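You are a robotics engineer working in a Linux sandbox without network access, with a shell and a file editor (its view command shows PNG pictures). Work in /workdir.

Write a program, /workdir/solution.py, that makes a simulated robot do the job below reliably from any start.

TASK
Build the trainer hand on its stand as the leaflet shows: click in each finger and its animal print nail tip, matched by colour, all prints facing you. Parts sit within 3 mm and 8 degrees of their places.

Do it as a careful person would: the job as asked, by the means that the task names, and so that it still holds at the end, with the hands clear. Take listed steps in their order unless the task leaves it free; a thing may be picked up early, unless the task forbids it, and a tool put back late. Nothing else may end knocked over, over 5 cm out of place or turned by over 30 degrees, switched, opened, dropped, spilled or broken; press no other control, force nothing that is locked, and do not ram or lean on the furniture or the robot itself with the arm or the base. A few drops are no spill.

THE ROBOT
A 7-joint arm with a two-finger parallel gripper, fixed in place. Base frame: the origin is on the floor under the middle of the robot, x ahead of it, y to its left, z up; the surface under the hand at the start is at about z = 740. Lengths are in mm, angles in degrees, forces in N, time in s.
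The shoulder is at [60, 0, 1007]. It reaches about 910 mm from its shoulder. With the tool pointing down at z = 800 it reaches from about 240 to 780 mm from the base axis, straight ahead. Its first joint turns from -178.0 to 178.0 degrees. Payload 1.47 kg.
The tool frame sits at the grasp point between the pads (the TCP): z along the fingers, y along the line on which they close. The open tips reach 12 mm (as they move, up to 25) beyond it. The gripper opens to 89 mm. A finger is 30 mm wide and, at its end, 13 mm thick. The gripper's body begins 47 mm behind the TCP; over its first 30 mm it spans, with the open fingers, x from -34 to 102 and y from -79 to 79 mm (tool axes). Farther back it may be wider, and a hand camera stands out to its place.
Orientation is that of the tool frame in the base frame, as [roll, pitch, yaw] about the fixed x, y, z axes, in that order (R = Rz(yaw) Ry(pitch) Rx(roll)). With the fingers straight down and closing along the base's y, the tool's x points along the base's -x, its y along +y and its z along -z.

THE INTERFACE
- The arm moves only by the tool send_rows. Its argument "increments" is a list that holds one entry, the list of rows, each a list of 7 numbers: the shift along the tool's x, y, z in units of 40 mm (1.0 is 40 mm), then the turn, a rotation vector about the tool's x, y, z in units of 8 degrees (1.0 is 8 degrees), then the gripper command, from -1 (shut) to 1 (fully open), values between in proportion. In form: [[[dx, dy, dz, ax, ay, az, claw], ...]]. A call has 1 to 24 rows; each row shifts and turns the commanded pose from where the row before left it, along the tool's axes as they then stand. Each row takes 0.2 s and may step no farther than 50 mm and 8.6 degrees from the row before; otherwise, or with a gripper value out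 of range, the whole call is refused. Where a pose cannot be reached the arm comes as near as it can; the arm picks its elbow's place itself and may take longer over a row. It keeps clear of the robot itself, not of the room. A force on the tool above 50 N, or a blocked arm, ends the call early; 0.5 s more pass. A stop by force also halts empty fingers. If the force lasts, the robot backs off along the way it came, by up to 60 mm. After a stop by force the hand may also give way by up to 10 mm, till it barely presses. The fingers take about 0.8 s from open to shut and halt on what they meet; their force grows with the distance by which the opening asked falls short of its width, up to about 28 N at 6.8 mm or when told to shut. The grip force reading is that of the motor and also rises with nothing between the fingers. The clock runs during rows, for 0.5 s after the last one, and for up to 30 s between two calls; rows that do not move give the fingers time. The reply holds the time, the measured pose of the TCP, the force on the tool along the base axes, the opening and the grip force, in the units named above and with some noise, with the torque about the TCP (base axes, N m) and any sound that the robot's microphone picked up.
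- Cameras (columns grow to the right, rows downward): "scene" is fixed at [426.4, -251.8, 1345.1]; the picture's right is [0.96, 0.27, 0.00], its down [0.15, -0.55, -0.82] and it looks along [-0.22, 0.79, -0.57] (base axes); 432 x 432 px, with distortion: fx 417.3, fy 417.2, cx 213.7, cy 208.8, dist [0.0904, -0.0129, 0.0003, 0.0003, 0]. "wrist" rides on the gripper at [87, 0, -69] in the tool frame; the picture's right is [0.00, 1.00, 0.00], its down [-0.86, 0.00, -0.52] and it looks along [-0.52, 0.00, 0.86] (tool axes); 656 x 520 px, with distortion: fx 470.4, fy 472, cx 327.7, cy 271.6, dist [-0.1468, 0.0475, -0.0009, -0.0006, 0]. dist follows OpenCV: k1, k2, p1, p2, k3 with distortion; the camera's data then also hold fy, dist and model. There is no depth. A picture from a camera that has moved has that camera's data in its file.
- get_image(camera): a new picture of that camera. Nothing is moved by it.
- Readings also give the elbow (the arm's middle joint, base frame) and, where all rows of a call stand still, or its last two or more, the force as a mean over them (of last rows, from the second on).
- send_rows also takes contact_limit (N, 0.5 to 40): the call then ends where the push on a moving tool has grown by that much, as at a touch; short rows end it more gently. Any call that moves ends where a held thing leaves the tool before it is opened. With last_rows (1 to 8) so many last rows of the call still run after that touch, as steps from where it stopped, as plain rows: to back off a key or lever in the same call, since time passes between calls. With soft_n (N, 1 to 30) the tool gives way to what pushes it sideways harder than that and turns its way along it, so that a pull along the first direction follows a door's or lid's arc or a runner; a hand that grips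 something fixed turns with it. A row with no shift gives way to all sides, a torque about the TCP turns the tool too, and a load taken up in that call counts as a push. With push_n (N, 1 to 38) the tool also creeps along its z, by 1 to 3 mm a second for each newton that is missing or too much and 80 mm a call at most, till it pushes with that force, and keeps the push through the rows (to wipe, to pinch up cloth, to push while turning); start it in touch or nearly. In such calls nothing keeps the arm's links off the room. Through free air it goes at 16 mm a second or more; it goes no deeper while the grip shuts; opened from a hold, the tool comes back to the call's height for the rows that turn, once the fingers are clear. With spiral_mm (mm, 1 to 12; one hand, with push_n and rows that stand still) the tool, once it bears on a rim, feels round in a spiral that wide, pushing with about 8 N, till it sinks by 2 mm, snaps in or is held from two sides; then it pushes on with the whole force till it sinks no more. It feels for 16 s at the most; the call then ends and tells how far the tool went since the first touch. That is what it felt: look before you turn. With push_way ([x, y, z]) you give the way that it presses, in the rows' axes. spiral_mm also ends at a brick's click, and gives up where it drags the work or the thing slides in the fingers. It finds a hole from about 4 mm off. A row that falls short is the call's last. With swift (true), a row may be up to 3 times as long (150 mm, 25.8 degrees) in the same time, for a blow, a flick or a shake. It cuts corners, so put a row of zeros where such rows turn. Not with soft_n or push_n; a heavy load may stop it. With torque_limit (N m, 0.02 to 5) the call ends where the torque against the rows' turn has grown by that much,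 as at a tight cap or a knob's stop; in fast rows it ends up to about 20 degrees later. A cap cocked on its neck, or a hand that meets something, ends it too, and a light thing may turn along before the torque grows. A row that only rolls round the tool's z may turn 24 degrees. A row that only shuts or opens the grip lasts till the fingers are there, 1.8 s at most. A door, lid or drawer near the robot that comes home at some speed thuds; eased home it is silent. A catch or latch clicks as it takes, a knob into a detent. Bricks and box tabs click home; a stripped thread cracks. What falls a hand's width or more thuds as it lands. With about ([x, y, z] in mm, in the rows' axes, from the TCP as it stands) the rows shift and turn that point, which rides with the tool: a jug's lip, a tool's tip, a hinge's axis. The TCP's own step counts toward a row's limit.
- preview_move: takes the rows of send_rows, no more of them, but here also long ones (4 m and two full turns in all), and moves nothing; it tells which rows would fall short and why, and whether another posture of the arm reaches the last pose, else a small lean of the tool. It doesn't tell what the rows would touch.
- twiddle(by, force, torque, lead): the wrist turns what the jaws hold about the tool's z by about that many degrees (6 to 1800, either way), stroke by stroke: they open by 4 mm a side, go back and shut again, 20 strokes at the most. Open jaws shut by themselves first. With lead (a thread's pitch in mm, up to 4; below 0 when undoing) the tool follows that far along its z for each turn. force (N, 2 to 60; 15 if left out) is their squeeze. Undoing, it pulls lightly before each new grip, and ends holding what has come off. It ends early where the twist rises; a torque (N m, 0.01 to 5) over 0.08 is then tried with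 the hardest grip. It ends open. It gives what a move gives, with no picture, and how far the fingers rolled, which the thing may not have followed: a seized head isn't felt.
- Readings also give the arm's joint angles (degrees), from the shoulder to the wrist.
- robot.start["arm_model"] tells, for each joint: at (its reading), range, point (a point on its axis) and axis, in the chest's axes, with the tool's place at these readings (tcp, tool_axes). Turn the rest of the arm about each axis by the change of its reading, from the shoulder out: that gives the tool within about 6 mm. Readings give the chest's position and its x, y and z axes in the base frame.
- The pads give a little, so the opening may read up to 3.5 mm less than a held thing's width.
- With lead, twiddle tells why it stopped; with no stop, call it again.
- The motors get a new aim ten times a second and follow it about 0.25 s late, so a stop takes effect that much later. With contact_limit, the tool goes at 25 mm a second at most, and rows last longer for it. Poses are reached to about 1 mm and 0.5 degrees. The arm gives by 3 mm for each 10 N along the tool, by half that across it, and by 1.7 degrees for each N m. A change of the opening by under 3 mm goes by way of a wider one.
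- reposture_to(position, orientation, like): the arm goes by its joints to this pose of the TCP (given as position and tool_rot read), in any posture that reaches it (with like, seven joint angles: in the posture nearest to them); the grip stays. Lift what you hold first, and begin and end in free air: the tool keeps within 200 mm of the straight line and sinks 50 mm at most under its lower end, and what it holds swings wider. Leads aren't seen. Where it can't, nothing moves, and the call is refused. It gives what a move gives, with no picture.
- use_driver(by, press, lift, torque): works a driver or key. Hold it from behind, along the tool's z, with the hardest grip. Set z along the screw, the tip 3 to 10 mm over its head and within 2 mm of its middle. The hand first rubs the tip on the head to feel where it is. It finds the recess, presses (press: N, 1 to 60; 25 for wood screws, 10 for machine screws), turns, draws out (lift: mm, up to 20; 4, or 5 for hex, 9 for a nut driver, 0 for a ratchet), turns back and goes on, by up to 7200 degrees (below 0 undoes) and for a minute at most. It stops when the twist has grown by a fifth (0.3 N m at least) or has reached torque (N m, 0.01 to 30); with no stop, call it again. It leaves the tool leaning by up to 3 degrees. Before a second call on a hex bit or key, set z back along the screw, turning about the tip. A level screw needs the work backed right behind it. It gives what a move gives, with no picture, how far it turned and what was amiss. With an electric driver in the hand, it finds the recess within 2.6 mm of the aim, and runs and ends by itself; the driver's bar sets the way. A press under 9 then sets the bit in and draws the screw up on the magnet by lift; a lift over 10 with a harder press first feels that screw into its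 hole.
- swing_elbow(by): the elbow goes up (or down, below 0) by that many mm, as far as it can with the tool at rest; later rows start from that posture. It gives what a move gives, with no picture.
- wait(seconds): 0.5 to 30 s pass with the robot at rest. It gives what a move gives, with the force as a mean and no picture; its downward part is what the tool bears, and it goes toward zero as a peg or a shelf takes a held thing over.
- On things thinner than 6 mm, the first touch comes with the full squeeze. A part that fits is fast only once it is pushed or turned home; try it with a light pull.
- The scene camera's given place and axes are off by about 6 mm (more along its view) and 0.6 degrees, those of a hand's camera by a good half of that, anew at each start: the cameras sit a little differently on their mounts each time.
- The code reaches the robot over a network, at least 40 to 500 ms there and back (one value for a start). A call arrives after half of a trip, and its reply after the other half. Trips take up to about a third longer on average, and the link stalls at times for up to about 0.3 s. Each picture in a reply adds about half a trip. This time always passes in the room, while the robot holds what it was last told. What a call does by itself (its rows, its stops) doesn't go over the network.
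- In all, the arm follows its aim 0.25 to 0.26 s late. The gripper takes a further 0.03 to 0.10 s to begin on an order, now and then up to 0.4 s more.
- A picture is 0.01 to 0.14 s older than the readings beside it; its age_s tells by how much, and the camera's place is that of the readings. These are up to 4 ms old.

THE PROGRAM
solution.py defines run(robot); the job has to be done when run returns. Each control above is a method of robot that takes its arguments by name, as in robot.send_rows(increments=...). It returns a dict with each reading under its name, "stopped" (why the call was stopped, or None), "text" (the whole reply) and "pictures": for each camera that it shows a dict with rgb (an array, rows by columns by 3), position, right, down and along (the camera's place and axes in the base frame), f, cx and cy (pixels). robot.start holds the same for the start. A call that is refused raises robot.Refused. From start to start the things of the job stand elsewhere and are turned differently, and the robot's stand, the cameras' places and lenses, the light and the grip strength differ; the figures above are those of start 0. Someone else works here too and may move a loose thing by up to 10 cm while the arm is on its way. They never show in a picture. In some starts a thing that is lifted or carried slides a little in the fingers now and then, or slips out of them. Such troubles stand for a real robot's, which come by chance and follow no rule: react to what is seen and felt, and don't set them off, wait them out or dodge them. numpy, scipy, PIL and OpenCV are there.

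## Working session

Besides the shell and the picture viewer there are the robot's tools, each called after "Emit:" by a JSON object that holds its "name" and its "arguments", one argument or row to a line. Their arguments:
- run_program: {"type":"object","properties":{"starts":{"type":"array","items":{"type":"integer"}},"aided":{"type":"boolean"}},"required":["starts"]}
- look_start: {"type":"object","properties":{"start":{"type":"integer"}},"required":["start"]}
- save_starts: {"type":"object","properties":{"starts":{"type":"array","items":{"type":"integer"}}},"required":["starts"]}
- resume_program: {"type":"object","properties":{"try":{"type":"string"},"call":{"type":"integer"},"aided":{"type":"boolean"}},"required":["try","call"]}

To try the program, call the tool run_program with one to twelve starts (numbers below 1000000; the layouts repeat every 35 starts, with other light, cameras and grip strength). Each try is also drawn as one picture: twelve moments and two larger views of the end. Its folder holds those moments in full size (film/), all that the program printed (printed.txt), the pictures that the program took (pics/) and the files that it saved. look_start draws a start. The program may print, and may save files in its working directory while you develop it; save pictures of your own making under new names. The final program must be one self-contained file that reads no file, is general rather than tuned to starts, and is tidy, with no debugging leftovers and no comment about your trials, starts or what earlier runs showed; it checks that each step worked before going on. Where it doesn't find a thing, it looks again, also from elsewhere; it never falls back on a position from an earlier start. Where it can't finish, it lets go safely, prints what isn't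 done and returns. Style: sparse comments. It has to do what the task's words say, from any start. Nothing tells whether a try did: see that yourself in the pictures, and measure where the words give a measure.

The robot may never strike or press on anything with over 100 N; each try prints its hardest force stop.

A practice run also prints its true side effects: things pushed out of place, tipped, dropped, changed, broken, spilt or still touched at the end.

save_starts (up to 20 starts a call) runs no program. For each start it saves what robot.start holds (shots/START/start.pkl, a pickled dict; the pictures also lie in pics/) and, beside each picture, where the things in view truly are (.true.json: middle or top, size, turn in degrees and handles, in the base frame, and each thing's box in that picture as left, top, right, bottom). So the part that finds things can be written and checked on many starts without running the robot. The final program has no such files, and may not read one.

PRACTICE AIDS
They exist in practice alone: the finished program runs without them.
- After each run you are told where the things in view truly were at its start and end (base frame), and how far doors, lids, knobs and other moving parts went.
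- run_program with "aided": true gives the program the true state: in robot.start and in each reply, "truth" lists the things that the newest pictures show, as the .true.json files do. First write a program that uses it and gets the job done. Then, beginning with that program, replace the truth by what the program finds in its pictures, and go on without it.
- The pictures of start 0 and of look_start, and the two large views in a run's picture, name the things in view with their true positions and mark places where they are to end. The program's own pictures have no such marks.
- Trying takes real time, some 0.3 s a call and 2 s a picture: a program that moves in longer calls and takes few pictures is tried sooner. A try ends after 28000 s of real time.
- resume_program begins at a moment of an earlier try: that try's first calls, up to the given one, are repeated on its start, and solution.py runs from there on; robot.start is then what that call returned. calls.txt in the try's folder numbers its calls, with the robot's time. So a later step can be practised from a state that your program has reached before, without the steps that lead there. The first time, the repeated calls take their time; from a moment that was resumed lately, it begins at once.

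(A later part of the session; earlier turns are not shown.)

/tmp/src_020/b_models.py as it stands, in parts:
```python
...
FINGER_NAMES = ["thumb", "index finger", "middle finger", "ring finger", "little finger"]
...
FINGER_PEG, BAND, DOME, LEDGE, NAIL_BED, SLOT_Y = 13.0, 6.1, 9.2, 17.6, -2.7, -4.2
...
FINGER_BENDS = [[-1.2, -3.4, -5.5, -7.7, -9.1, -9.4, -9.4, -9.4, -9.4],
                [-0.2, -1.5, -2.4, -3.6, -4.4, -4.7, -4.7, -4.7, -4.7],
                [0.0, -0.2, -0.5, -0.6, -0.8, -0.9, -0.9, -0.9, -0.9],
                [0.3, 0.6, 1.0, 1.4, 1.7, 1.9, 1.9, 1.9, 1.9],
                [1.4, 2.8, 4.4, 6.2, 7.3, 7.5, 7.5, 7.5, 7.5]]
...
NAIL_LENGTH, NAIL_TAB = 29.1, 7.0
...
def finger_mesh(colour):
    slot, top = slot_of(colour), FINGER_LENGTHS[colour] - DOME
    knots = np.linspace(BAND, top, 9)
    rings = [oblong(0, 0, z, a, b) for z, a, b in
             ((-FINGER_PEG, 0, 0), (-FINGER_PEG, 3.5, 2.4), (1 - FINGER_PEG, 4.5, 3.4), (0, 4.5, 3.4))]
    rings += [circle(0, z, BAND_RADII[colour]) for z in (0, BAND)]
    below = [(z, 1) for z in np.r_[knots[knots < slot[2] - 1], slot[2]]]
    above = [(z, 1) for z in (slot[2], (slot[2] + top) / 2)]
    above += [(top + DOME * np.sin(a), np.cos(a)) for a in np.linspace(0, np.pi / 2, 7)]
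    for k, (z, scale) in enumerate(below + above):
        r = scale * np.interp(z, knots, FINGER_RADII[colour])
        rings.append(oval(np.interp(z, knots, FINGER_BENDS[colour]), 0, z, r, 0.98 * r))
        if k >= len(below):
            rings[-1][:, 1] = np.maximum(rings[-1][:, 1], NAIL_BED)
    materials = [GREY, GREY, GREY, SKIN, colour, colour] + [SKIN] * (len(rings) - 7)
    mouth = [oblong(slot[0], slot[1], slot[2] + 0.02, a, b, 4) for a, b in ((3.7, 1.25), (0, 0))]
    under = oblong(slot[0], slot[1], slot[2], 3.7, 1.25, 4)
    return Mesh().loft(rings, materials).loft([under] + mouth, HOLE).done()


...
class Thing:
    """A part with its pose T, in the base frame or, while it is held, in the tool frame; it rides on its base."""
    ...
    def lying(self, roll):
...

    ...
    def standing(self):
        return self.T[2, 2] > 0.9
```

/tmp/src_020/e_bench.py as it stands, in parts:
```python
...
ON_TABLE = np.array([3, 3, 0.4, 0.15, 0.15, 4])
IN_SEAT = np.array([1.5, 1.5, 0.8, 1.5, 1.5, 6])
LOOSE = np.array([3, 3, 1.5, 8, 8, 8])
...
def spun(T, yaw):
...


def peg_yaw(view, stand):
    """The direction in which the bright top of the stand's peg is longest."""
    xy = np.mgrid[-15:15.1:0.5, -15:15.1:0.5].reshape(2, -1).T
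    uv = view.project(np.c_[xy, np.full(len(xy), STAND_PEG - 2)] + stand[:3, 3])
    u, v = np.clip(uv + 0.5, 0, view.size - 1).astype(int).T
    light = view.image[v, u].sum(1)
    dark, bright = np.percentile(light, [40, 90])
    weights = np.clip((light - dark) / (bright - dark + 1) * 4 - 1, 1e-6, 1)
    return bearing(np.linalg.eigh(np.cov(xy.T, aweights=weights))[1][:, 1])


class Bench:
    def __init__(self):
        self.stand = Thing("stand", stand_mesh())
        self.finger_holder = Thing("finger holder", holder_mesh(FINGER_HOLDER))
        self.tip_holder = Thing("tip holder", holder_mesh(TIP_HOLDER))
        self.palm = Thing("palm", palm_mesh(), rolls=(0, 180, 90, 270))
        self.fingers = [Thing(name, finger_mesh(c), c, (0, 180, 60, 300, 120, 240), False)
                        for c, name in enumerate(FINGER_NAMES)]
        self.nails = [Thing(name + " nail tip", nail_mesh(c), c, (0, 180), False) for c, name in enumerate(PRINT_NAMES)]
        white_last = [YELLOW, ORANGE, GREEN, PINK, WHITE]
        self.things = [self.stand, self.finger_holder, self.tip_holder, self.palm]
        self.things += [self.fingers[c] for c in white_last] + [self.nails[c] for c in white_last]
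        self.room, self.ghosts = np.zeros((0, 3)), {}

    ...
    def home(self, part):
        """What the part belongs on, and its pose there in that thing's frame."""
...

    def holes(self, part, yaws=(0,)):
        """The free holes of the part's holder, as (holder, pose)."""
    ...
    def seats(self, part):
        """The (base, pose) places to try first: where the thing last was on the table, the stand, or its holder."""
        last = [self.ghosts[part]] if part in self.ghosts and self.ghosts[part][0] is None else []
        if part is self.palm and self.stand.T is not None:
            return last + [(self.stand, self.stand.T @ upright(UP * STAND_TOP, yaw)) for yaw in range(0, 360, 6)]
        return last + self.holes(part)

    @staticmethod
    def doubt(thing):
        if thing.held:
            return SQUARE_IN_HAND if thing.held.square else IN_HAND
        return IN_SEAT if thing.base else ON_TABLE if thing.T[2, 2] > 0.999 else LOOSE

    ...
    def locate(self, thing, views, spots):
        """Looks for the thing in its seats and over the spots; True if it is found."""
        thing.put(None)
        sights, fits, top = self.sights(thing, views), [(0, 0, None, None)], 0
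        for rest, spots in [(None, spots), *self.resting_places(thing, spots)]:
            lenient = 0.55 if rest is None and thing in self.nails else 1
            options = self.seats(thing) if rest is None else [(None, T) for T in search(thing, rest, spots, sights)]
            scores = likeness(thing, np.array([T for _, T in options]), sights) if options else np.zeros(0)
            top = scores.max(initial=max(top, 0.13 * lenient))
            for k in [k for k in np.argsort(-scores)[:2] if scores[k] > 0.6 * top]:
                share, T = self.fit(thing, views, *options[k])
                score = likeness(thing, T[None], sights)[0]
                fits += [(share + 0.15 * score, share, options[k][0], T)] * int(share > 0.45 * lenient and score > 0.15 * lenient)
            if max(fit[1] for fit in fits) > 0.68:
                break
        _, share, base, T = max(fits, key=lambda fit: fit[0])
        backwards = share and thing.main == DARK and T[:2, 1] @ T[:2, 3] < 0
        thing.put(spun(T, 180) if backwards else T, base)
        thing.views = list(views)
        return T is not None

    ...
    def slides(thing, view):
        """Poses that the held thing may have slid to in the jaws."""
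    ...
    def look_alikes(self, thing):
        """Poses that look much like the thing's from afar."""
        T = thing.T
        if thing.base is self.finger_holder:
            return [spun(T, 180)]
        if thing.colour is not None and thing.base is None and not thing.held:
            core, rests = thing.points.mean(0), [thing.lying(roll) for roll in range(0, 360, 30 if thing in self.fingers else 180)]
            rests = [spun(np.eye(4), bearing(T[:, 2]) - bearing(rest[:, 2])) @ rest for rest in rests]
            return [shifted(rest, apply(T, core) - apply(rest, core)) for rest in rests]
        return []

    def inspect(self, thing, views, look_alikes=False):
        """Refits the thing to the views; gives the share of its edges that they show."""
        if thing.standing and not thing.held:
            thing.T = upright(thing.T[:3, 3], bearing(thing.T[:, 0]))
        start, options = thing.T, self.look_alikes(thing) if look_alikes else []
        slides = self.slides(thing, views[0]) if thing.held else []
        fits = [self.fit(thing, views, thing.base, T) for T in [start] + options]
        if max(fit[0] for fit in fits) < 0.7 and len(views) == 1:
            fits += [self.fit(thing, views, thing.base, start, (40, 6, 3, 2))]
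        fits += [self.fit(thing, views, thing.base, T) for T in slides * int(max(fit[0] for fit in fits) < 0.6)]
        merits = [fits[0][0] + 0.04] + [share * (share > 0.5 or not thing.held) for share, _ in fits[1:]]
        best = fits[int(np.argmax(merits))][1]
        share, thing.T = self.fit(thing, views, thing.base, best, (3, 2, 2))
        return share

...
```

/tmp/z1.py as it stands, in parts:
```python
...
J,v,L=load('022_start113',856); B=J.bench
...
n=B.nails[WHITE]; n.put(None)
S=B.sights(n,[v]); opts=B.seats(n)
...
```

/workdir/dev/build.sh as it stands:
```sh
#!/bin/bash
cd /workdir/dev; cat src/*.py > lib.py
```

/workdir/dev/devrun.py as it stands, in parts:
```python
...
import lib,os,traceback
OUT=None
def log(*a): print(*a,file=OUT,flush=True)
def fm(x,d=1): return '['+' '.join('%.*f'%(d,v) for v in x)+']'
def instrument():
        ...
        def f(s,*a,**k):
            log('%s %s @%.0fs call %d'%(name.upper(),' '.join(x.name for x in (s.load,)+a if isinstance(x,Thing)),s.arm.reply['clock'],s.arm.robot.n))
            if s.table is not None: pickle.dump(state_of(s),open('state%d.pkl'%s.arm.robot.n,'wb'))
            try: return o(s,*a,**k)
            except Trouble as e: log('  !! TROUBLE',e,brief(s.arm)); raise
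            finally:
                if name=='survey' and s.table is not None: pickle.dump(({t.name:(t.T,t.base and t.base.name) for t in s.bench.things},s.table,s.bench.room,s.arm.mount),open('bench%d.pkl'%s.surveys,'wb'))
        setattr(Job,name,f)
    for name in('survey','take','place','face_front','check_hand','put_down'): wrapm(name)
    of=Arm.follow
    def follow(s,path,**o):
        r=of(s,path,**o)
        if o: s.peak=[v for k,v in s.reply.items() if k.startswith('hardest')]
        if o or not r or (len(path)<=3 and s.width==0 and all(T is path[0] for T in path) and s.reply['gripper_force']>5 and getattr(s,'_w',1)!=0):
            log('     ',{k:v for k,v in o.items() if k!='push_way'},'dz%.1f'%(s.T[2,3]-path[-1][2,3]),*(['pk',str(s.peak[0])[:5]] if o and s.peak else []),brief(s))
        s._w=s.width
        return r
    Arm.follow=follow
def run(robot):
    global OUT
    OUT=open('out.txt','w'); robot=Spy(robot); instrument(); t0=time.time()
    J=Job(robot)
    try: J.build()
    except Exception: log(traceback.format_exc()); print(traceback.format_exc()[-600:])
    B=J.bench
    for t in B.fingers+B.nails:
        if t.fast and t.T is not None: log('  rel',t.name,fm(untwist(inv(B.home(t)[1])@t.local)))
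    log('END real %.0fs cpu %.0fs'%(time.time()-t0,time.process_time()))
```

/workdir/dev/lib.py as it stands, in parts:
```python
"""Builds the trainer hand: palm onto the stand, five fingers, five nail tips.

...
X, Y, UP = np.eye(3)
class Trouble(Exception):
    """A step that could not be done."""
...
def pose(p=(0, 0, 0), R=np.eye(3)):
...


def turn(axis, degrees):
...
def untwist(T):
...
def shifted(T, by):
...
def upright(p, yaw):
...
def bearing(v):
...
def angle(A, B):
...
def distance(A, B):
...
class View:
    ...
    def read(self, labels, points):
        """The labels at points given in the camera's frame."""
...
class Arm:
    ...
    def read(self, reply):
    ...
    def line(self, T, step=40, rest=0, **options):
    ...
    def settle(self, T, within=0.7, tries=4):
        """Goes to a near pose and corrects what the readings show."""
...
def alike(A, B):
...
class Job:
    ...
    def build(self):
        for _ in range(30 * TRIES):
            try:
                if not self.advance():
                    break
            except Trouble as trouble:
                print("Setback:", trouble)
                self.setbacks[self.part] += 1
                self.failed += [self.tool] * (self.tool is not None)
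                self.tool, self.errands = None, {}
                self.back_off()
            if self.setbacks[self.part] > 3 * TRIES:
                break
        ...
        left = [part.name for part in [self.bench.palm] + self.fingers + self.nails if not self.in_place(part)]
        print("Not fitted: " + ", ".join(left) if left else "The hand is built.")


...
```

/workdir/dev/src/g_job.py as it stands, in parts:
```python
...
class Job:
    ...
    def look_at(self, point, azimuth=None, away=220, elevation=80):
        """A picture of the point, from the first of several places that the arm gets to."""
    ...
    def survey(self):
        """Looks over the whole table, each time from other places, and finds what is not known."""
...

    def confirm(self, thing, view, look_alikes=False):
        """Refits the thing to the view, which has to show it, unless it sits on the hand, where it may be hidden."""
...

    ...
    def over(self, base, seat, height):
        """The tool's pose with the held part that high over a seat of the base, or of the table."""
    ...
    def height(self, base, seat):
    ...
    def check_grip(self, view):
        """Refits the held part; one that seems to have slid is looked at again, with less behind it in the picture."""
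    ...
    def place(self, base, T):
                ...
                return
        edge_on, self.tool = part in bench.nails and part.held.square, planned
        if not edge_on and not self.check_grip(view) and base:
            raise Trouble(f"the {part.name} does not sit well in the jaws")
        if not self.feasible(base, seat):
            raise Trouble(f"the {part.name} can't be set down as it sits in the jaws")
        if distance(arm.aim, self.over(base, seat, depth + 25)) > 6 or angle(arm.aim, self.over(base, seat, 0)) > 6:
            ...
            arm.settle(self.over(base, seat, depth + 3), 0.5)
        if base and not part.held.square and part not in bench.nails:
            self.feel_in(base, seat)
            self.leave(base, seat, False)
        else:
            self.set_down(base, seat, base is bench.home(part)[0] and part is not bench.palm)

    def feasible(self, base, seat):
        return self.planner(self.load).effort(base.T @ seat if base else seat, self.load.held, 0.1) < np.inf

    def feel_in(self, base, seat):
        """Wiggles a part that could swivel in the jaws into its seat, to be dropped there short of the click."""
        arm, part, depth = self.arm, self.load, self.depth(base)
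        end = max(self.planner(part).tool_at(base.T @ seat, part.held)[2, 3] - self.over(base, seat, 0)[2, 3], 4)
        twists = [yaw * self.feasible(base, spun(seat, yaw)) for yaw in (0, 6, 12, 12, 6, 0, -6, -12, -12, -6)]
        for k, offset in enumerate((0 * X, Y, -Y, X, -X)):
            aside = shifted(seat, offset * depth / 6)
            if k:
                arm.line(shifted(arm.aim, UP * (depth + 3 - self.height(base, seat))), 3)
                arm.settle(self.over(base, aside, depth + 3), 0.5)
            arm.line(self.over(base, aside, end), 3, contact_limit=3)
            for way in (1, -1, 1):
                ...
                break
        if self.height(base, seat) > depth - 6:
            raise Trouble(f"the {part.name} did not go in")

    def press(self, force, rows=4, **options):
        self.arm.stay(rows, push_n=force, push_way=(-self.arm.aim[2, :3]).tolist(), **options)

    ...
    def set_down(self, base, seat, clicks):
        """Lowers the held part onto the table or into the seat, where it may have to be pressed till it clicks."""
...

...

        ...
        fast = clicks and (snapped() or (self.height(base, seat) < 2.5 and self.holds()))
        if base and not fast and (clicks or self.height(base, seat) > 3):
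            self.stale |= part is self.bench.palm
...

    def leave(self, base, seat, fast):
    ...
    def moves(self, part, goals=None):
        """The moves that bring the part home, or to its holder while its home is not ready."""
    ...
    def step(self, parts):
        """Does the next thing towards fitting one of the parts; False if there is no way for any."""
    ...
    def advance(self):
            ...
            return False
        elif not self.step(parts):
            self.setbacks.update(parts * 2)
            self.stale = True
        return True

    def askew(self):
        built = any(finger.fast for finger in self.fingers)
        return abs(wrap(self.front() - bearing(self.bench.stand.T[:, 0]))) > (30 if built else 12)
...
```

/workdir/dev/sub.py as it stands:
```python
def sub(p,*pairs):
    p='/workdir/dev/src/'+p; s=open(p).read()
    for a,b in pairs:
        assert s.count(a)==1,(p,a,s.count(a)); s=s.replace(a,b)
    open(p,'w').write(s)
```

```bash
cd /workdir/runs; for r in $(ls | tail -42); do echo "$r: $(grep -h -E 'Setback|Not fitted|built' $r/printed.txt | sed -E 's/Setback: (the )?//; s/ nail tip/N/; s/ finger//; s/The hand is built./OK/' | uniq -c | sed -E 's/^ +1 //; s/^ +//' | tr '\n' ';' | cut -c1-260)"; done
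```

```text
013_start24: 
013_start32: 
013_start4: 
013_start5: 
014_start35: 
014_start36: 
014_start37: 
014_start38: 
014_start41: 
014_start42: 
014_start47: 
014_start51: 
014_start55: 
014_start61: 
014_start65: 
014_start66: 
015_start0: 4 palm is not where it was;middle slipped out;2 leopardN is not where it was;6 snakeN is not where it was;
015_start14: 13 arm did not get there;
015_start8: 13 palm did not go in;
016_start14: leopardN is not where it was;leopardN does not show in its place;zebraN does not show in its place;Not fitted: leopardN, zebra nail tip;
016_start17: 4 arm did not get there;3 thumb is not where it was;8 arm did not get there;thumb was put down where the arm was;zebraN does not show in its place;Not fitted: thumb, leopardN, zebra nail tip;
016_start2: 10 arm did not get there;2 palm is not where it was;8 arm did not get there;middle is not where it was;little is not where it was;Not fitted: index, middle finger, zebraN, tiger nail tip;
016_start6: 3 thumb is not where it was;thumb slipped out;6 thumb is not where it was;arm did not get there;thumb was put down where the arm was;snakeN slipped out;tigerN slipped out;Not fitted: thumb, leopardN, tiger nail tip;
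016_start7: 2 thumb is not where it was;thumb slipped out;thumb is not where it was;thumb slipped out;little was moved;7 little is not where it was;2 little slipped out;Not fitted: thumb, little, leopardN, cheetah nail tip;
016_start8: 3 arm did not get there;2 little is not where it was;6 arm did not get there;jaws missed the little;leopardN does not show in its place;Not fitted: leopardN;
017_start8: 
018_start14: little did not go in;OK;
018_start5: 4 thumb was put down where the arm was;middle did not go in;zebraN does not show in its place;leopardN does not show in its place;leopardN is not where it was;Not fitted: leopardN, zebra nail tip;
018_start8: thumb was put down where the arm was;6 index was put down where the arm was;palm is not where it was;ring slipped out;leopardN slipped out;Not fitted: index, zebraN;
019_start101: 2 thumb did not go in;palm is not where it was;little slipped out;OK;
019_start74: a closer look shows no way to grip the thumb;arm did not get there;6 thumb is not where it was;Not fitted: palm, leopardN, cheetah nail tip, zebra nail tip, snake nail tip, tiger nail tip;
019_start76: a closer look shows no way to grip the thumb;little is not where it was;cheetahN slipped out;10 cheetahN is not where it was;jaws met something on their way to the zebraN;5 zebraN did not go in;zebraN slipped out;3 jaws met something on their way to the snakeN
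019_start78: 2 thumb did not go in;index slipped out;finger holder was moved;36 no part of the kit is in sight;Not fitted: palm, little, ring finger, middle finger, leopardN, cheetah nail tip, zebra nail tip, snake nail tip, tiger nail tip;
019_start99: a closer look shows no way to grip the middle;finger holder was not met where it was seen;arm did not get there;thumb slipped out;thumb is not where it was;Not fitted: thumb, leopardN;
020_start109: a closer look shows no way to grip the thumb;2 thumb did not go in;OK;
020_start111: arm did not get there;OK;
020_start113: palm slipped out;Not fitted: palm, thumb, index, little finger, ring finger, middle finger, leopardN, cheetah nail tip, zebra nail tip, snake nail tip, tiger nail tip;
020_start134: little was put down where the arm was;12 arm did not get there;middle did not go in;middle does not sit well in the jaws;4 finger holder was not met where it was seen;Not fitted: index, zebraN;
021_start134: 
022_start113: 5 index did not go in;little slipped out;zebraN slipped out;Not fitted: zebraN;
023_start101: 3 palm did not go in;
023_start113: 
```

```bash
cd /workdir/dev; cp -r src /tmp/src_023; grep -n "standing" src/*.py; cat > /tmp/s1.py <<'E'
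from sub import sub
sub('b_models.py',
("((-FINGER_PEG, 0, 0), (-FINGER_PEG, 3.5, 2.4), (1 - FINGER_PEG, 4.5, 3.4), (0, 4.5, 3.4))","((-FINGER_PEG, 0, 0), (-FINGER_PEG, 3.35, 2.25), (1.4 - FINGER_PEG, 4.5, 3.4), (0, 4.5, 3.4))"),
("        return self.T[2, 2] > 0.9\n","        return self.T[2, 2] > (0.994 if self.base else 0.9)\n"))
sub('e_bench.py',
("""        self.fingers = [Thing(name, finger_mesh(c), c, (0, 180, 60, 300, 120, 240), False)
                        for c, name in enumerate(FINGER_NAMES)]""",
"""        face_down = [-7.5 * np.sign(bend[-1]) for bend in FINGER_BENDS]
        self.fingers = [Thing(name, finger_mesh(c), c, (face_down[c], 180, 60, 300, 120, 240), False)
                        for c, name in enumerate(FINGER_NAMES)]"""),
("""def peg_yaw(""","""def leanings(T):
    \"\"\"Poses of a nail tip that stands at T or leans in that slot.\"\"\"
    T, pivot = upright(T[:3, 3], bearing(T[:, 0])), pose(-UP * NAIL_TAB / 2)
    return [T @ pivot @ pose(R=turn(X, a) @ turn(Y, b)) @ inv(pivot) for a, b in product((0, 13, -13), repeat=2)]


def peg_yaw("""),
("""        return last + self.holes(part)
""","""        if part in self.nails:
            return last + [(holder, T) for holder, hole in self.holes(part) for T in leanings(hole)]
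        return last + self.holes(part)
"""),
("""        return IN_SEAT if thing.base else ON_TABLE if thing.T[2, 2] > 0.999 else LOOSE""",
"""        return IN_SEAT if thing.base and thing.standing else ON_TABLE if thing.T[2, 2] > 0.999 else LOOSE"""),
("""            for k in [k for k in np.argsort(-scores)[:2] if scores[k] > 0.6 * top]:""",
"""            for k in [k for k in np.argsort(-scores)[:2 if lenient == 1 else 5] if scores[k] > 0.6 * top]:"""),
("""                fits += [(share + 0.15 * score, share, options[k][0], T)] * int(share > 0.45 * lenient and score > 0.15 * lenient)""",
"""                merit = share + 0.15 * score + 0.1 * (options[k][1][2, 2] > 0.999)
                fits += [(merit, share, options[k][0], T)] * int(share > 0.45 * lenient and score > 0.15 * lenient)"""),
("""            core, rests = thing.points.mean(0), [thing.lying(roll) for roll in range(0, 360, 30 if thing in self.fingers else 180)]
""","""            rolls = bearing(T[2, 1::-1]) + np.arange(0, 360, 30) if thing in self.fingers else (0, 180)
            core, rests = thing.points.mean(0), thing.rests[:1] + [thing.lying(roll) for roll in rolls]
"""),
("""        slides = self.slides(thing, views[0]) if thing.held else []
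""","""        slides = self.slides(thing, views[0]) if thing.held else leanings(start) * (thing.base is self.tip_holder)
"""),
("""        merits = [fits[0][0] + 0.04] + [share * (share > 0.5 or not thing.held) for share, _ in fits[1:]]
""","""        merits = [fits[0][0] + 0.04] + [share * (share > 0.5 or not thing.held) + 0.04 * (T_ < 15) for share, T_ in
                                        ((share, angle(start, T) + 15 * (not options)) for share, T in fits[1:])]
"""))
E
/tmp/py /tmp/s1.py
```

```text
src/b_models.py:248:    def standing(self):
src/e_bench.py:160:        if thing.standing and not thing.held:
src/g_job.py:432:        """Does the next thing towards standing the shut-in fingers in their holder; False if there is none."""
```

```bash
cd /workdir/dev; cat > /tmp/s1.py <<'E'
from sub import sub
sub('e_bench.py',
("""        merits = [fits[0][0] + 0.04] + [share * (share > 0.5 or not thing.held) + 0.04 * (T_ < 15) for share, T_ in
                                        ((share, angle(start, T) + 15 * (not options)) for share, T in fits[1:])]
""","""        near = [k == 0 or (k <= len(options) and angle(start, T) < 15) for k, (_, T) in enumerate(fits)]
        merits = [share + 0.04 if same else share * (share > 0.5 or not thing.held) for (share, _), same in zip(fits, near)]
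"""),
("""share + 0.15 * score + 0.1 * (options[k][1][2, 2] > 0.999)""","""share + 0.15 * score + 0.1 * (lenient < 1 and options[k][1][2, 2] > 0.999)"""))
sub('g_job.py',
("""        if base and not part.held.square and part not in bench.nails:
            self.feel_in(base, seat)
            self.leave(base, seat, False)
        else:
            self.set_down(base, seat, base is bench.home(part)[0] and part is not bench.palm)
""","""        if base and not part.held.square and part not in bench.nails:
            self.feel_in(base, seat, 4)
            return self.leave(base, seat, False)
        if base is bench.stand:
            self.feel_in(base, seat, depth - 9)
        self.set_down(base, seat, base is bench.home(part)[0] and part is not bench.palm)
"""),
("""    def feel_in(self, base, seat):
        \"\"\"Wiggles a part that could swivel in the jaws into its seat, to be dropped there short of the click.\"\"\"
""","""    def feel_in(self, base, seat, end):
        \"\"\"Wiggles the held part into its seat, till it is no higher than end.\"\"\"
"""),
("""- self.over(base, seat, 0)[2, 3], 4)
""","""- self.over(base, seat, 0)[2, 3], end)
"""),
("""        for k, offset in enumerate((0 * X, Y, -Y, X, -X)):
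            aside = shifted(seat, offset * depth / 6)
            if k:
""","""        guesses = [spun(seat, yaw) for yaw in (0, 17, -17) if not yaw or self.feasible(base, spun(seat, 1.5 * yaw))]
        for k, aside in enumerate(guesses + [shifted(seat, offset * depth / 6) for offset in (Y, -Y, X, -X)]):
            if k:
"""),
("""                arm.line(shifted(arm.aim, UP * (depth + 3 - self.height(base, seat))), 3)
                arm.settle(self.over(base, aside, depth + 3), 0.5)
""","""                arm.line(shifted(arm.aim, UP * (depth + 3 - self.height(base, seat))), 3)
                arm.settle(self.over(base, aside, depth + 3), 0.5)
"""),
("""        if self.height(base, seat) > depth - 6:
            raise Trouble(f"the {part.name} did not go in")
""","""        if self.height(base, seat) > depth - 6:
            self.failed.append(self.tool)
            self.stale |= part is self.bench.palm
            raise Trouble(f"the {part.name} did not go in")
"""),
("""        if base and not fast and (clicks or self.height(base, seat) > 3):""","""        if base and not fast and (clicks or self.height(base, seat) > depth / 2):"""),
("""        elif not self.step(parts):
            self.setbacks.update(parts * 2)
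            self.stale = True
        return True
""","""        elif not self.step(parts):
            self.setbacks.update(parts * 2)
            self.stale = True
            for part in [part for part in parts if part.T is not None and part.base is None]:
                self.examine(part)
        return True
"""),
("""    def confirm(self, thing, view, look_alikes=False):""","""    def examine(self, part):
        \"\"\"Finds a part anew in close pictures from two sides; if it isn't there, they help the next survey.\"\"\"
        self.part, point = part, part.middle
        azimuth = bearing(self.arm.kin.shoulder - point) + 20 * self.surveys % 60 - 20
        self.clues = [self.look_at(point, azimuth + aside, 170 + part.mesh.radius, 65) for aside in (50, -50)]
        spots = self.table.spots[norm(self.table.spots - point[:2], axis=1) < 70]
        if self.bench.locate(part, self.clues, spots):
            self.bench.inspect(part, self.clues, True)
            self.stale = not self.moves(part)

    def confirm(self, thing, view, look_alikes=False):"""))
E
/tmp/py /tmp/s1.py; ./build.sh; cat /tmp/all.sh; cat /tmp/sp.sh; cat /tmp/py
```

```text
(/tmp/py /tmp/d1.py 11 13 15 17 24 32 4 5 35 36 > /tmp/o1.txt &  /tmp/py /tmp/d1.py 37 38 41 42 47 51 55 61 65 66 > /tmp/o2.txt; wait); python3 /tmp/sum.py
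(/tmp/py simplan.py $(seq 0 17) > /tmp/o1.txt 2>&1 & /tmp/py simplan.py $(seq 18 34) > /tmp/o2.txt 2>&1; wait); cat /tmp/o1.txt /tmp/o2.txt
#!/bin/bash
cd /workdir/dev; PYTHONPATH=/workdir/dev:$PYTHONPATH OMP_NUM_THREADS=1 OPENBLAS_NUM_THREADS=1 exec python3 "$@"
```

```bash
cd /workdir/dev; cat > /tmp/s1.py <<'E'
from sub import sub
sub('g_job.py',
("""        edge_on, self.tool = part in bench.nails and part.held.square, planned
        if not edge_on and not self.check_grip(view) and base:
            raise Trouble(f"the {part.name} does not sit well in the jaws")
""","""        edge_on, self.tool = part in bench.nails and part.held.square, planned
        doubted = not edge_on or any(alike(planned, tool) for tool in self.failed)
        if doubted and not self.check_grip(view) and base and not edge_on:
            raise Trouble(f"the {part.name} does not sit well in the jaws")
"""))
E
/tmp/py /tmp/s1.py; ./build.sh
python3 - <<'E'
s=open('/workdir/dev/devrun.py').read()
s=s.replace("""    of=Arm.follow
""","""    os_=Arm.settle
    def settle(s,T,*a,**k):
        n0=s.robot.n; os_(s,T,*a,**k); SET.append((s.robot.n-n0,distance(s.T,T),angle(s.T,T)))
    Arm.settle=settle
    of=Arm.follow
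""").replace("OUT=None\n","OUT=None; SET=[]\n").replace("    log('END real","    S=np.array(SET+[(1,0,0)]); log('settle calls %.1f err mean %.2f max %.2f ang %.2f max %.2f'%(S[:,0].mean(),S[:,1].mean(),S[:,1].max(),S[:,2].mean(),S[:,2].max()))\n    log('END real").replace("'check_hand','put_down')","'check_hand','put_down','examine')")
open('/workdir/dev/devrun.py','w').write(s)
E
cd /workdir; printf "import sys; sys.path.insert(0,'/workdir/dev')\nfrom devrun import run\n" > solution.py; cat solution.py; cd dev; /tmp/py /tmp/z1.py >/dev/null; cat > /tmp/z3.py <<'E'
exec(open('/tmp/z1.py').read().split('S=B.sights')[0])
print(B.locate(n,[v],J.table.spots[:0]), untwist(n.T), n.T[2,:3], B.inspect(n,[v],True), n.T[2,:3]); print(J.moves(n)[0][1].name)
E
/tmp/py /tmp/z3.py
```

```text
import sys; sys.path.insert(0,'/workdir/dev')
from devrun import run
[850, 853, 856]
True [464.46 393.35 758.84  -9.19 -12.68 -62.03] [ 0.26 -0.02  0.97] 0.5333333333333333 [ 0.   -0.23  0.97]
index finger
```

Emit:
{"name": "run_program", "arguments": {
  "starts": [140,141,142,143]
}}

```text
start 140: the program ran to its end; ended at 690 s after 366 calls; force stops 0; side effects: none; picture: runs/024_start140/film.png
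truly, at the start (base frame, mm): hand stand middle [167.0, 460.0, 761.0], turned 116.0 degrees; trainer palm middle [74.0, 641.0, 802.0], turned 92.0 degrees; trainer thumb middle [270.0, 367.0, 750.0], turned 159.0 degrees; leopard nail tip middle [373.0, 235.0, 771.0], turned -69.0 degrees; trainer index finger middle [423.0, 571.0, 750.0], turned -68.0 degrees; zebra nail tip middle [334.0, 333.0, 771.0], turned -69.0 degrees; trainer middle finger middle [257.0, 645.0, 789.0], turned -45.0 degrees; tiger nail tip middle [385.0, 202.0, 771.0], turned -69.0 degrees; trainer ring finger middle [351.0, 551.0, 786.0], turned -45.0 degrees; snake nail tip middle [360.0, 268.0, 771.0], turned -69.0 degrees; trainer little finger middle [242.0, 559.0, 749.0], turned -121.0 degrees; cheetah nail tip middle [347.0, 300.0, 771.0], turned -69.0 degrees; purple stacking jar middle [578.0, 168.0, 756.0], turned 135.0 degrees; tip holder middle [360.0, 268.0, 750.0], turned -69.0 degrees; marble foot middle [692.0, 69.0, 751.0], turned -45.0 degrees; tower lid middle [642.0, 246.0, 747.0], turned 135.0 degrees
truly, at the end (base frame, mm): hand stand middle [167.0, 460.0, 761.0], turned 145.0 degrees; trainer palm middle [154.0, 468.0, 820.0], turned -33.0 degrees; trainer thumb middle [111.0, 495.0, 861.0], turned -34.0 degrees; leopard nail tip middle [104.0, 494.0, 886.0], turned -31.0 degrees; trainer index finger middle [137.0, 479.0, 905.0], turned -31.0 degrees; zebra nail tip middle [132.0, 476.0, 937.0], turned -33.0 degrees; trainer middle finger middle [157.0, 466.0, 912.0], turned -32.0 degrees; tiger nail tip middle [154.0, 462.0, 948.0], turned -33.0 degrees; trainer ring finger middle [176.0, 453.0, 906.0], turned -33.0 degrees; snake nail tip middle [174.0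, 449.0, 939.0], turned -32.0 degrees; trainer little finger middle [197.0, 440.0, 895.0], turned -31.0 degrees; cheetah nail tip middle [198.0, 434.0, 920.0], turned -33.0 degrees; tip holder middle [357.0, 266.0, 750.0], turned -68.0 degrees; finger holder middle [289.0, 614.0, 750.0], turned -45.0 degrees
The hand is built.

start 141: the program ran to its end; ended at 716 s after 393 calls; force stops 0; side effects: none; picture: runs/024_start141/film.png
truly, at the start (base frame, mm): hand stand middle [246.0, 430.0, 761.0], turned -45.0 degrees; trainer palm middle [105.0, 552.0, 802.0], turned -65.0 degrees; trainer thumb middle [138.0, 389.0, 750.0], turned 142.0 degrees; leopard nail tip middle [425.0, 227.0, 771.0], turned -85.0 degrees; trainer index finger middle [337.0, 477.0, 750.0], turned -53.0 degrees; zebra nail tip middle [416.0, 332.0, 771.0], turned -85.0 degrees; trainer middle finger middle [299.0, 643.0, 789.0], turned -45.0 degrees; tiger nail tip middle [428.0, 192.0, 771.0], turned -85.0 degrees; trainer ring finger middle [393.0, 549.0, 786.0], turned -45.0 degrees; snake nail tip middle [422.0, 262.0, 771.0], turned -85.0 degrees; trainer little finger middle [294.0, 509.0, 749.0], turned 48.0 degrees; cheetah nail tip middle [419.0, 297.0, 771.0], turned -85.0 degrees; tip holder middle [422.0, 262.0, 750.0], turned -85.0 degrees; finger holder middle [330.0, 612.0, 750.0], turned -45.0 degrees
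truly, at the end (base frame, mm): hand stand middle [246.0, 430.0, 761.0], turned -45.0 degrees; trainer palm middle [236.0, 440.0, 820.0], turned -44.0 degrees; trainer thumb middle [199.0, 475.0, 861.0], turned -44.0 degrees; leopard nail tip middle [192.0, 476.0, 886.0], turned -41.0 degrees; trainer index finger middle [221.0, 454.0, 905.0], turned -44.0 degrees; zebra nail tip middle [216.0, 453.0, 937.0], turned -42.0 degrees; trainer middle finger middle [238.0, 437.0, 912.0], turned -44.0 degrees; tiger nail tip middle [235.0, 434.0, 948.0], turned -44.0 degrees; trainer ring finger middle [255.0, 422.0, 906.0], turned -44.0 degrees; snake nail tip middle [252.0, 418.0, 939.0], turned -43.0 degrees; trainer little finger middle [273.0, 404.0, 895.0], turned -44.0 degrees; cheetah nail tip middle [272.0, 398.0, 920.0], turned -44.0 degrees; tip holder middle [418.0, 262.0, 750.0], turned -85.0 degrees; finger holder middle [330.0, 612.0, 750.0], turned -45.0 degrees
The hand is built.

start 142: the program ran to its end; ended at 927 s after 446 calls; force stops 0; side effects: none; picture: runs/024_start142/film.png
truly, at the start (base frame, mm): hand stand middle [279.0, 500.0, 761.0], turned -132.0 degrees; trainer palm middle [221.0, 689.0, 802.0], turned -83.0 degrees; trainer thumb middle [511.0, 513.0, 750.0], turned -124.0 degrees; leopard nail tip middle [483.0, 338.0, 771.0], turned -46.0 degrees; trainer index finger middle [352.0, 593.0, 750.0], turned -39.0 degrees; zebra nail tip middle [409.0, 414.0, 771.0], turned -46.0 degrees; trainer middle finger middle [363.0, 680.0, 789.0], turned -45.0 degrees; tiger nail tip middle [507.0, 312.0, 771.0], turned -46.0 degrees; trainer ring finger middle [457.0, 586.0, 786.0], turned -45.0 degrees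; snake nail tip middle [458.0, 363.0, 771.0], turned -46.0 degrees; trainer little finger middle [480.0, 695.0, 749.0], turned 122.0 degrees; cheetah nail tip middle [434.0, 389.0, 771.0], turned -46.0 degrees; tip holder middle [458.0, 363.0, 750.0], turned -46.0 degrees; finger holder middle [395.0, 649.0, 750.0], turned -45.0 degrees
truly, at the end (base frame, mm): hand stand middle [280.0, 499.0, 761.0], turned 145.0 degrees; trainer palm middle [268.0, 507.0, 820.0], turned -38.0 degrees; trainer thumb middle [228.0, 538.0, 861.0], turned -37.0 degrees; leopard nail tip middle [220.0, 538.0, 886.0], turned -37.0 degrees; trainer index finger middle [252.0, 520.0, 905.0], turned -38.0 degrees; zebra nail tip middle [247.0, 518.0, 937.0], turned -37.0 degrees; trainer middle finger middle [271.0, 505.0, 912.0], turned -38.0 degrees; tiger nail tip middle [268.0, 501.0, 948.0], turned -39.0 degrees; trainer ring finger middle [289.0, 491.0, 906.0], turned -37.0 degrees; snake nail tip middle [287.0, 487.0, 939.0], turned -39.0 degrees; trainer little finger middle [309.0, 476.0, 895.0], turned -36.0 degrees; cheetah nail tip middle [309.0, 470.0, 920.0], turned -38.0 degrees; tip holder middle [456.0, 361.0, 750.0], turned -46.0 degrees; finger holder middle [397.0, 650.0, 750.0], turned -44.0 degrees
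Setback: the little finger can't be set down as it sits in the jaws
Setback: the arm did not get there
The hand is built.

start 143: the program ran to its end; ended at 740 s after 416 calls; force stops 0; side effects: none; picture: runs/024_start143/film.png
truly, at the start (base frame, mm): hand stand middle [332.0, 391.0, 761.0], turned -121.0 degrees; trainer palm middle [232.0, 564.0, 802.0], turned -54.0 degrees; trainer thumb middle [563.0, 357.0, 750.0], turned 66.0 degrees; leopard nail tip middle [467.0, 161.0, 771.0], turned -34.0 degrees; trainer index finger middle [533.0, 493.0, 750.0], turned -45.0 degrees; zebra nail tip middle [380.0, 220.0, 771.0], turned -34.0 degrees; trainer middle finger middle [363.0, 539.0, 789.0], turned -45.0 degrees; tiger nail tip middle [497.0, 141.0, 771.0], turned -34.0 degrees; trainer ring finger middle [457.0, 445.0, 786.0], turned -45.0 degrees; snake nail tip middle [438.0, 181.0, 771.0], turned -34.0 degrees; trainer little finger middle [452.0, 577.0, 749.0], turned -86.0 degrees; cheetah nail tip middle [409.0, 201.0, 771.0], turned -34.0 degrees; tip holder middle [439.0, 181.0, 750.0], turned -34.0 degrees; purple stacking jar middle [684.0, 62.0, 756.0], turned 135.0 degrees; finger holder middle [395.0, 508.0, 750.0], turned -45.0 degrees; tower lid middle [748.0, 140.0, 747.0], turned 135.0 degrees
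truly, at the end (base frame, mm): hand stand middle [332.0, 389.0, 761.0], turned -45.0 degrees; trainer palm middle [322.0, 400.0, 820.0], turned -49.0 degrees; trainer thumb middle [288.0, 438.0, 861.0], turned -48.0 degrees; leopard nail tip middle [281.0, 439.0, 886.0], turned -45.0 degrees; trainer index finger middle [309.0, 415.0, 905.0], turned -49.0 degrees; zebra nail tip middle [303.0, 414.0, 937.0], turned -47.0 degrees; trainer middle finger middle [324.0, 397.0, 912.0], turned -49.0 degrees; tiger nail tip middle [321.0, 394.0, 948.0], turned -49.0 degrees; trainer ring finger middle [339.0, 380.0, 906.0], turned -49.0 degrees; snake nail tip middle [336.0, 376.0, 939.0], turned -49.0 degrees; trainer little finger middle [356.0, 361.0, 895.0], turned -48.0 degrees; cheetah nail tip middle [355.0, 355.0, 920.0], turned -50.0 degrees; finger holder middle [395.0, 508.0, 750.0], turned -45.0 degrees; tip holder middle [437.0, 179.0, 750.0], turned -34.0 degrees
The hand is built.
```

```bash
cd /workdir/dev; for r in 140 141 142 143; do tail -2 ../runs/024_start$r/out.txt; done; n=$(grep -n "TROUBLE" ../runs/024_start142/out.txt | head -1 | cut -d: -f1); /tmp/lg 024_start142 $((n-14)) $((n+45))
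```

```text
settle calls 2.4 err mean 0.49 max 0.98 ang 0.29 max 0.53
END real 969s cpu 214s
settle calls 2.9 err mean 0.56 max 1.44 ang 0.26 max 0.46
END real 1012s cpu 227s
settle calls 2.3 err mean 0.50 max 1.23 ang 0.24 max 0.44
END real 1285s cpu 309s
settle calls 2.6 err mean 0.51 max 1.37 ang 0.28 max 0.51
END real 1024s cpu 223s
113:PLACE little @428s call 186
 cl3 dz1.5 441s p[151.6, 611.6, 771.2] o17.5 stop2 the force on the
 plan little [palm t27 w18 c0.0] 2.0s
119:TAKE little @445s call 196
 plan little [palm t27 w18 c0.0] 1.0s
  dz-1.0 476s p[115.3, 603.3, 765.3] o16.9 
124:PLACE little palm @477s call 214
127: !! TROUBLE the little cant be set down as it sits in the jaws 487s p[321.9, 488.0, 957.1] o16.9 
128:PLACE little @491s call 220
129: !! TROUBLE the arm did not get there 491s p[310.5, 467.8, 1006.9] o16.9 
130:PLACE little holder @501s call 222
 cl3 dz8.8 518s p[410.3, 606.6, 815.9] o16.9 stop3 the force on the
 cl8 dz0.4 524s p[410.3, 606.2, 807.5] o16.9 
 see#41 little 0.84 d[1.4 2.4 0.7] r[-0.5 0.1 1.0] 
 plan little [palm t15 w11 c1.5] 0.2s
139:TAKE little @528s call 237
 plan little [palm t15 w11 c1.5] 0.1s
  dz0.1 540s p[426.3, 619.5, 822.5] o10.1 
144:PLACE little palm @542s call 246
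 cl3 dz2.3 561s p[308.8, 479.7, 938.4] o10.1 stop6 the force on the, heard: snap
 plan ring [palm t15 w11 c1.5] 0.7s
152:TAKE ring @566s call 259
 see#47 ring 0.89 d[3.2 2.2 0.1] r[0.3 0 3.1] 
 plan ring [palm t15 w11 c1.5] 0.2s
  dz-0.3 586s p[468.5, 584.1, 838.3] o10.5 
157:PLACE ring palm @587s call 270
 cl3 dz2.4 602s p[298.6, 488.3, 957.2] o10.5 stop6 the force on the, heard: snap
 plan middle [palm t30 w17 c3.0] 0.8s
165:TAKE middle @606s call 284
 plan middle [palm t30 w17 c3.0] 0.3s
  dz-0.6 622s p[371.1, 675.6, 826.7] o17.1 
170:PLACE middle palm @624s call 294
 see#54 middle 0.52 d[-0.8 -0.1 0.7] r[-1.3 -1.4 0.1] held
```

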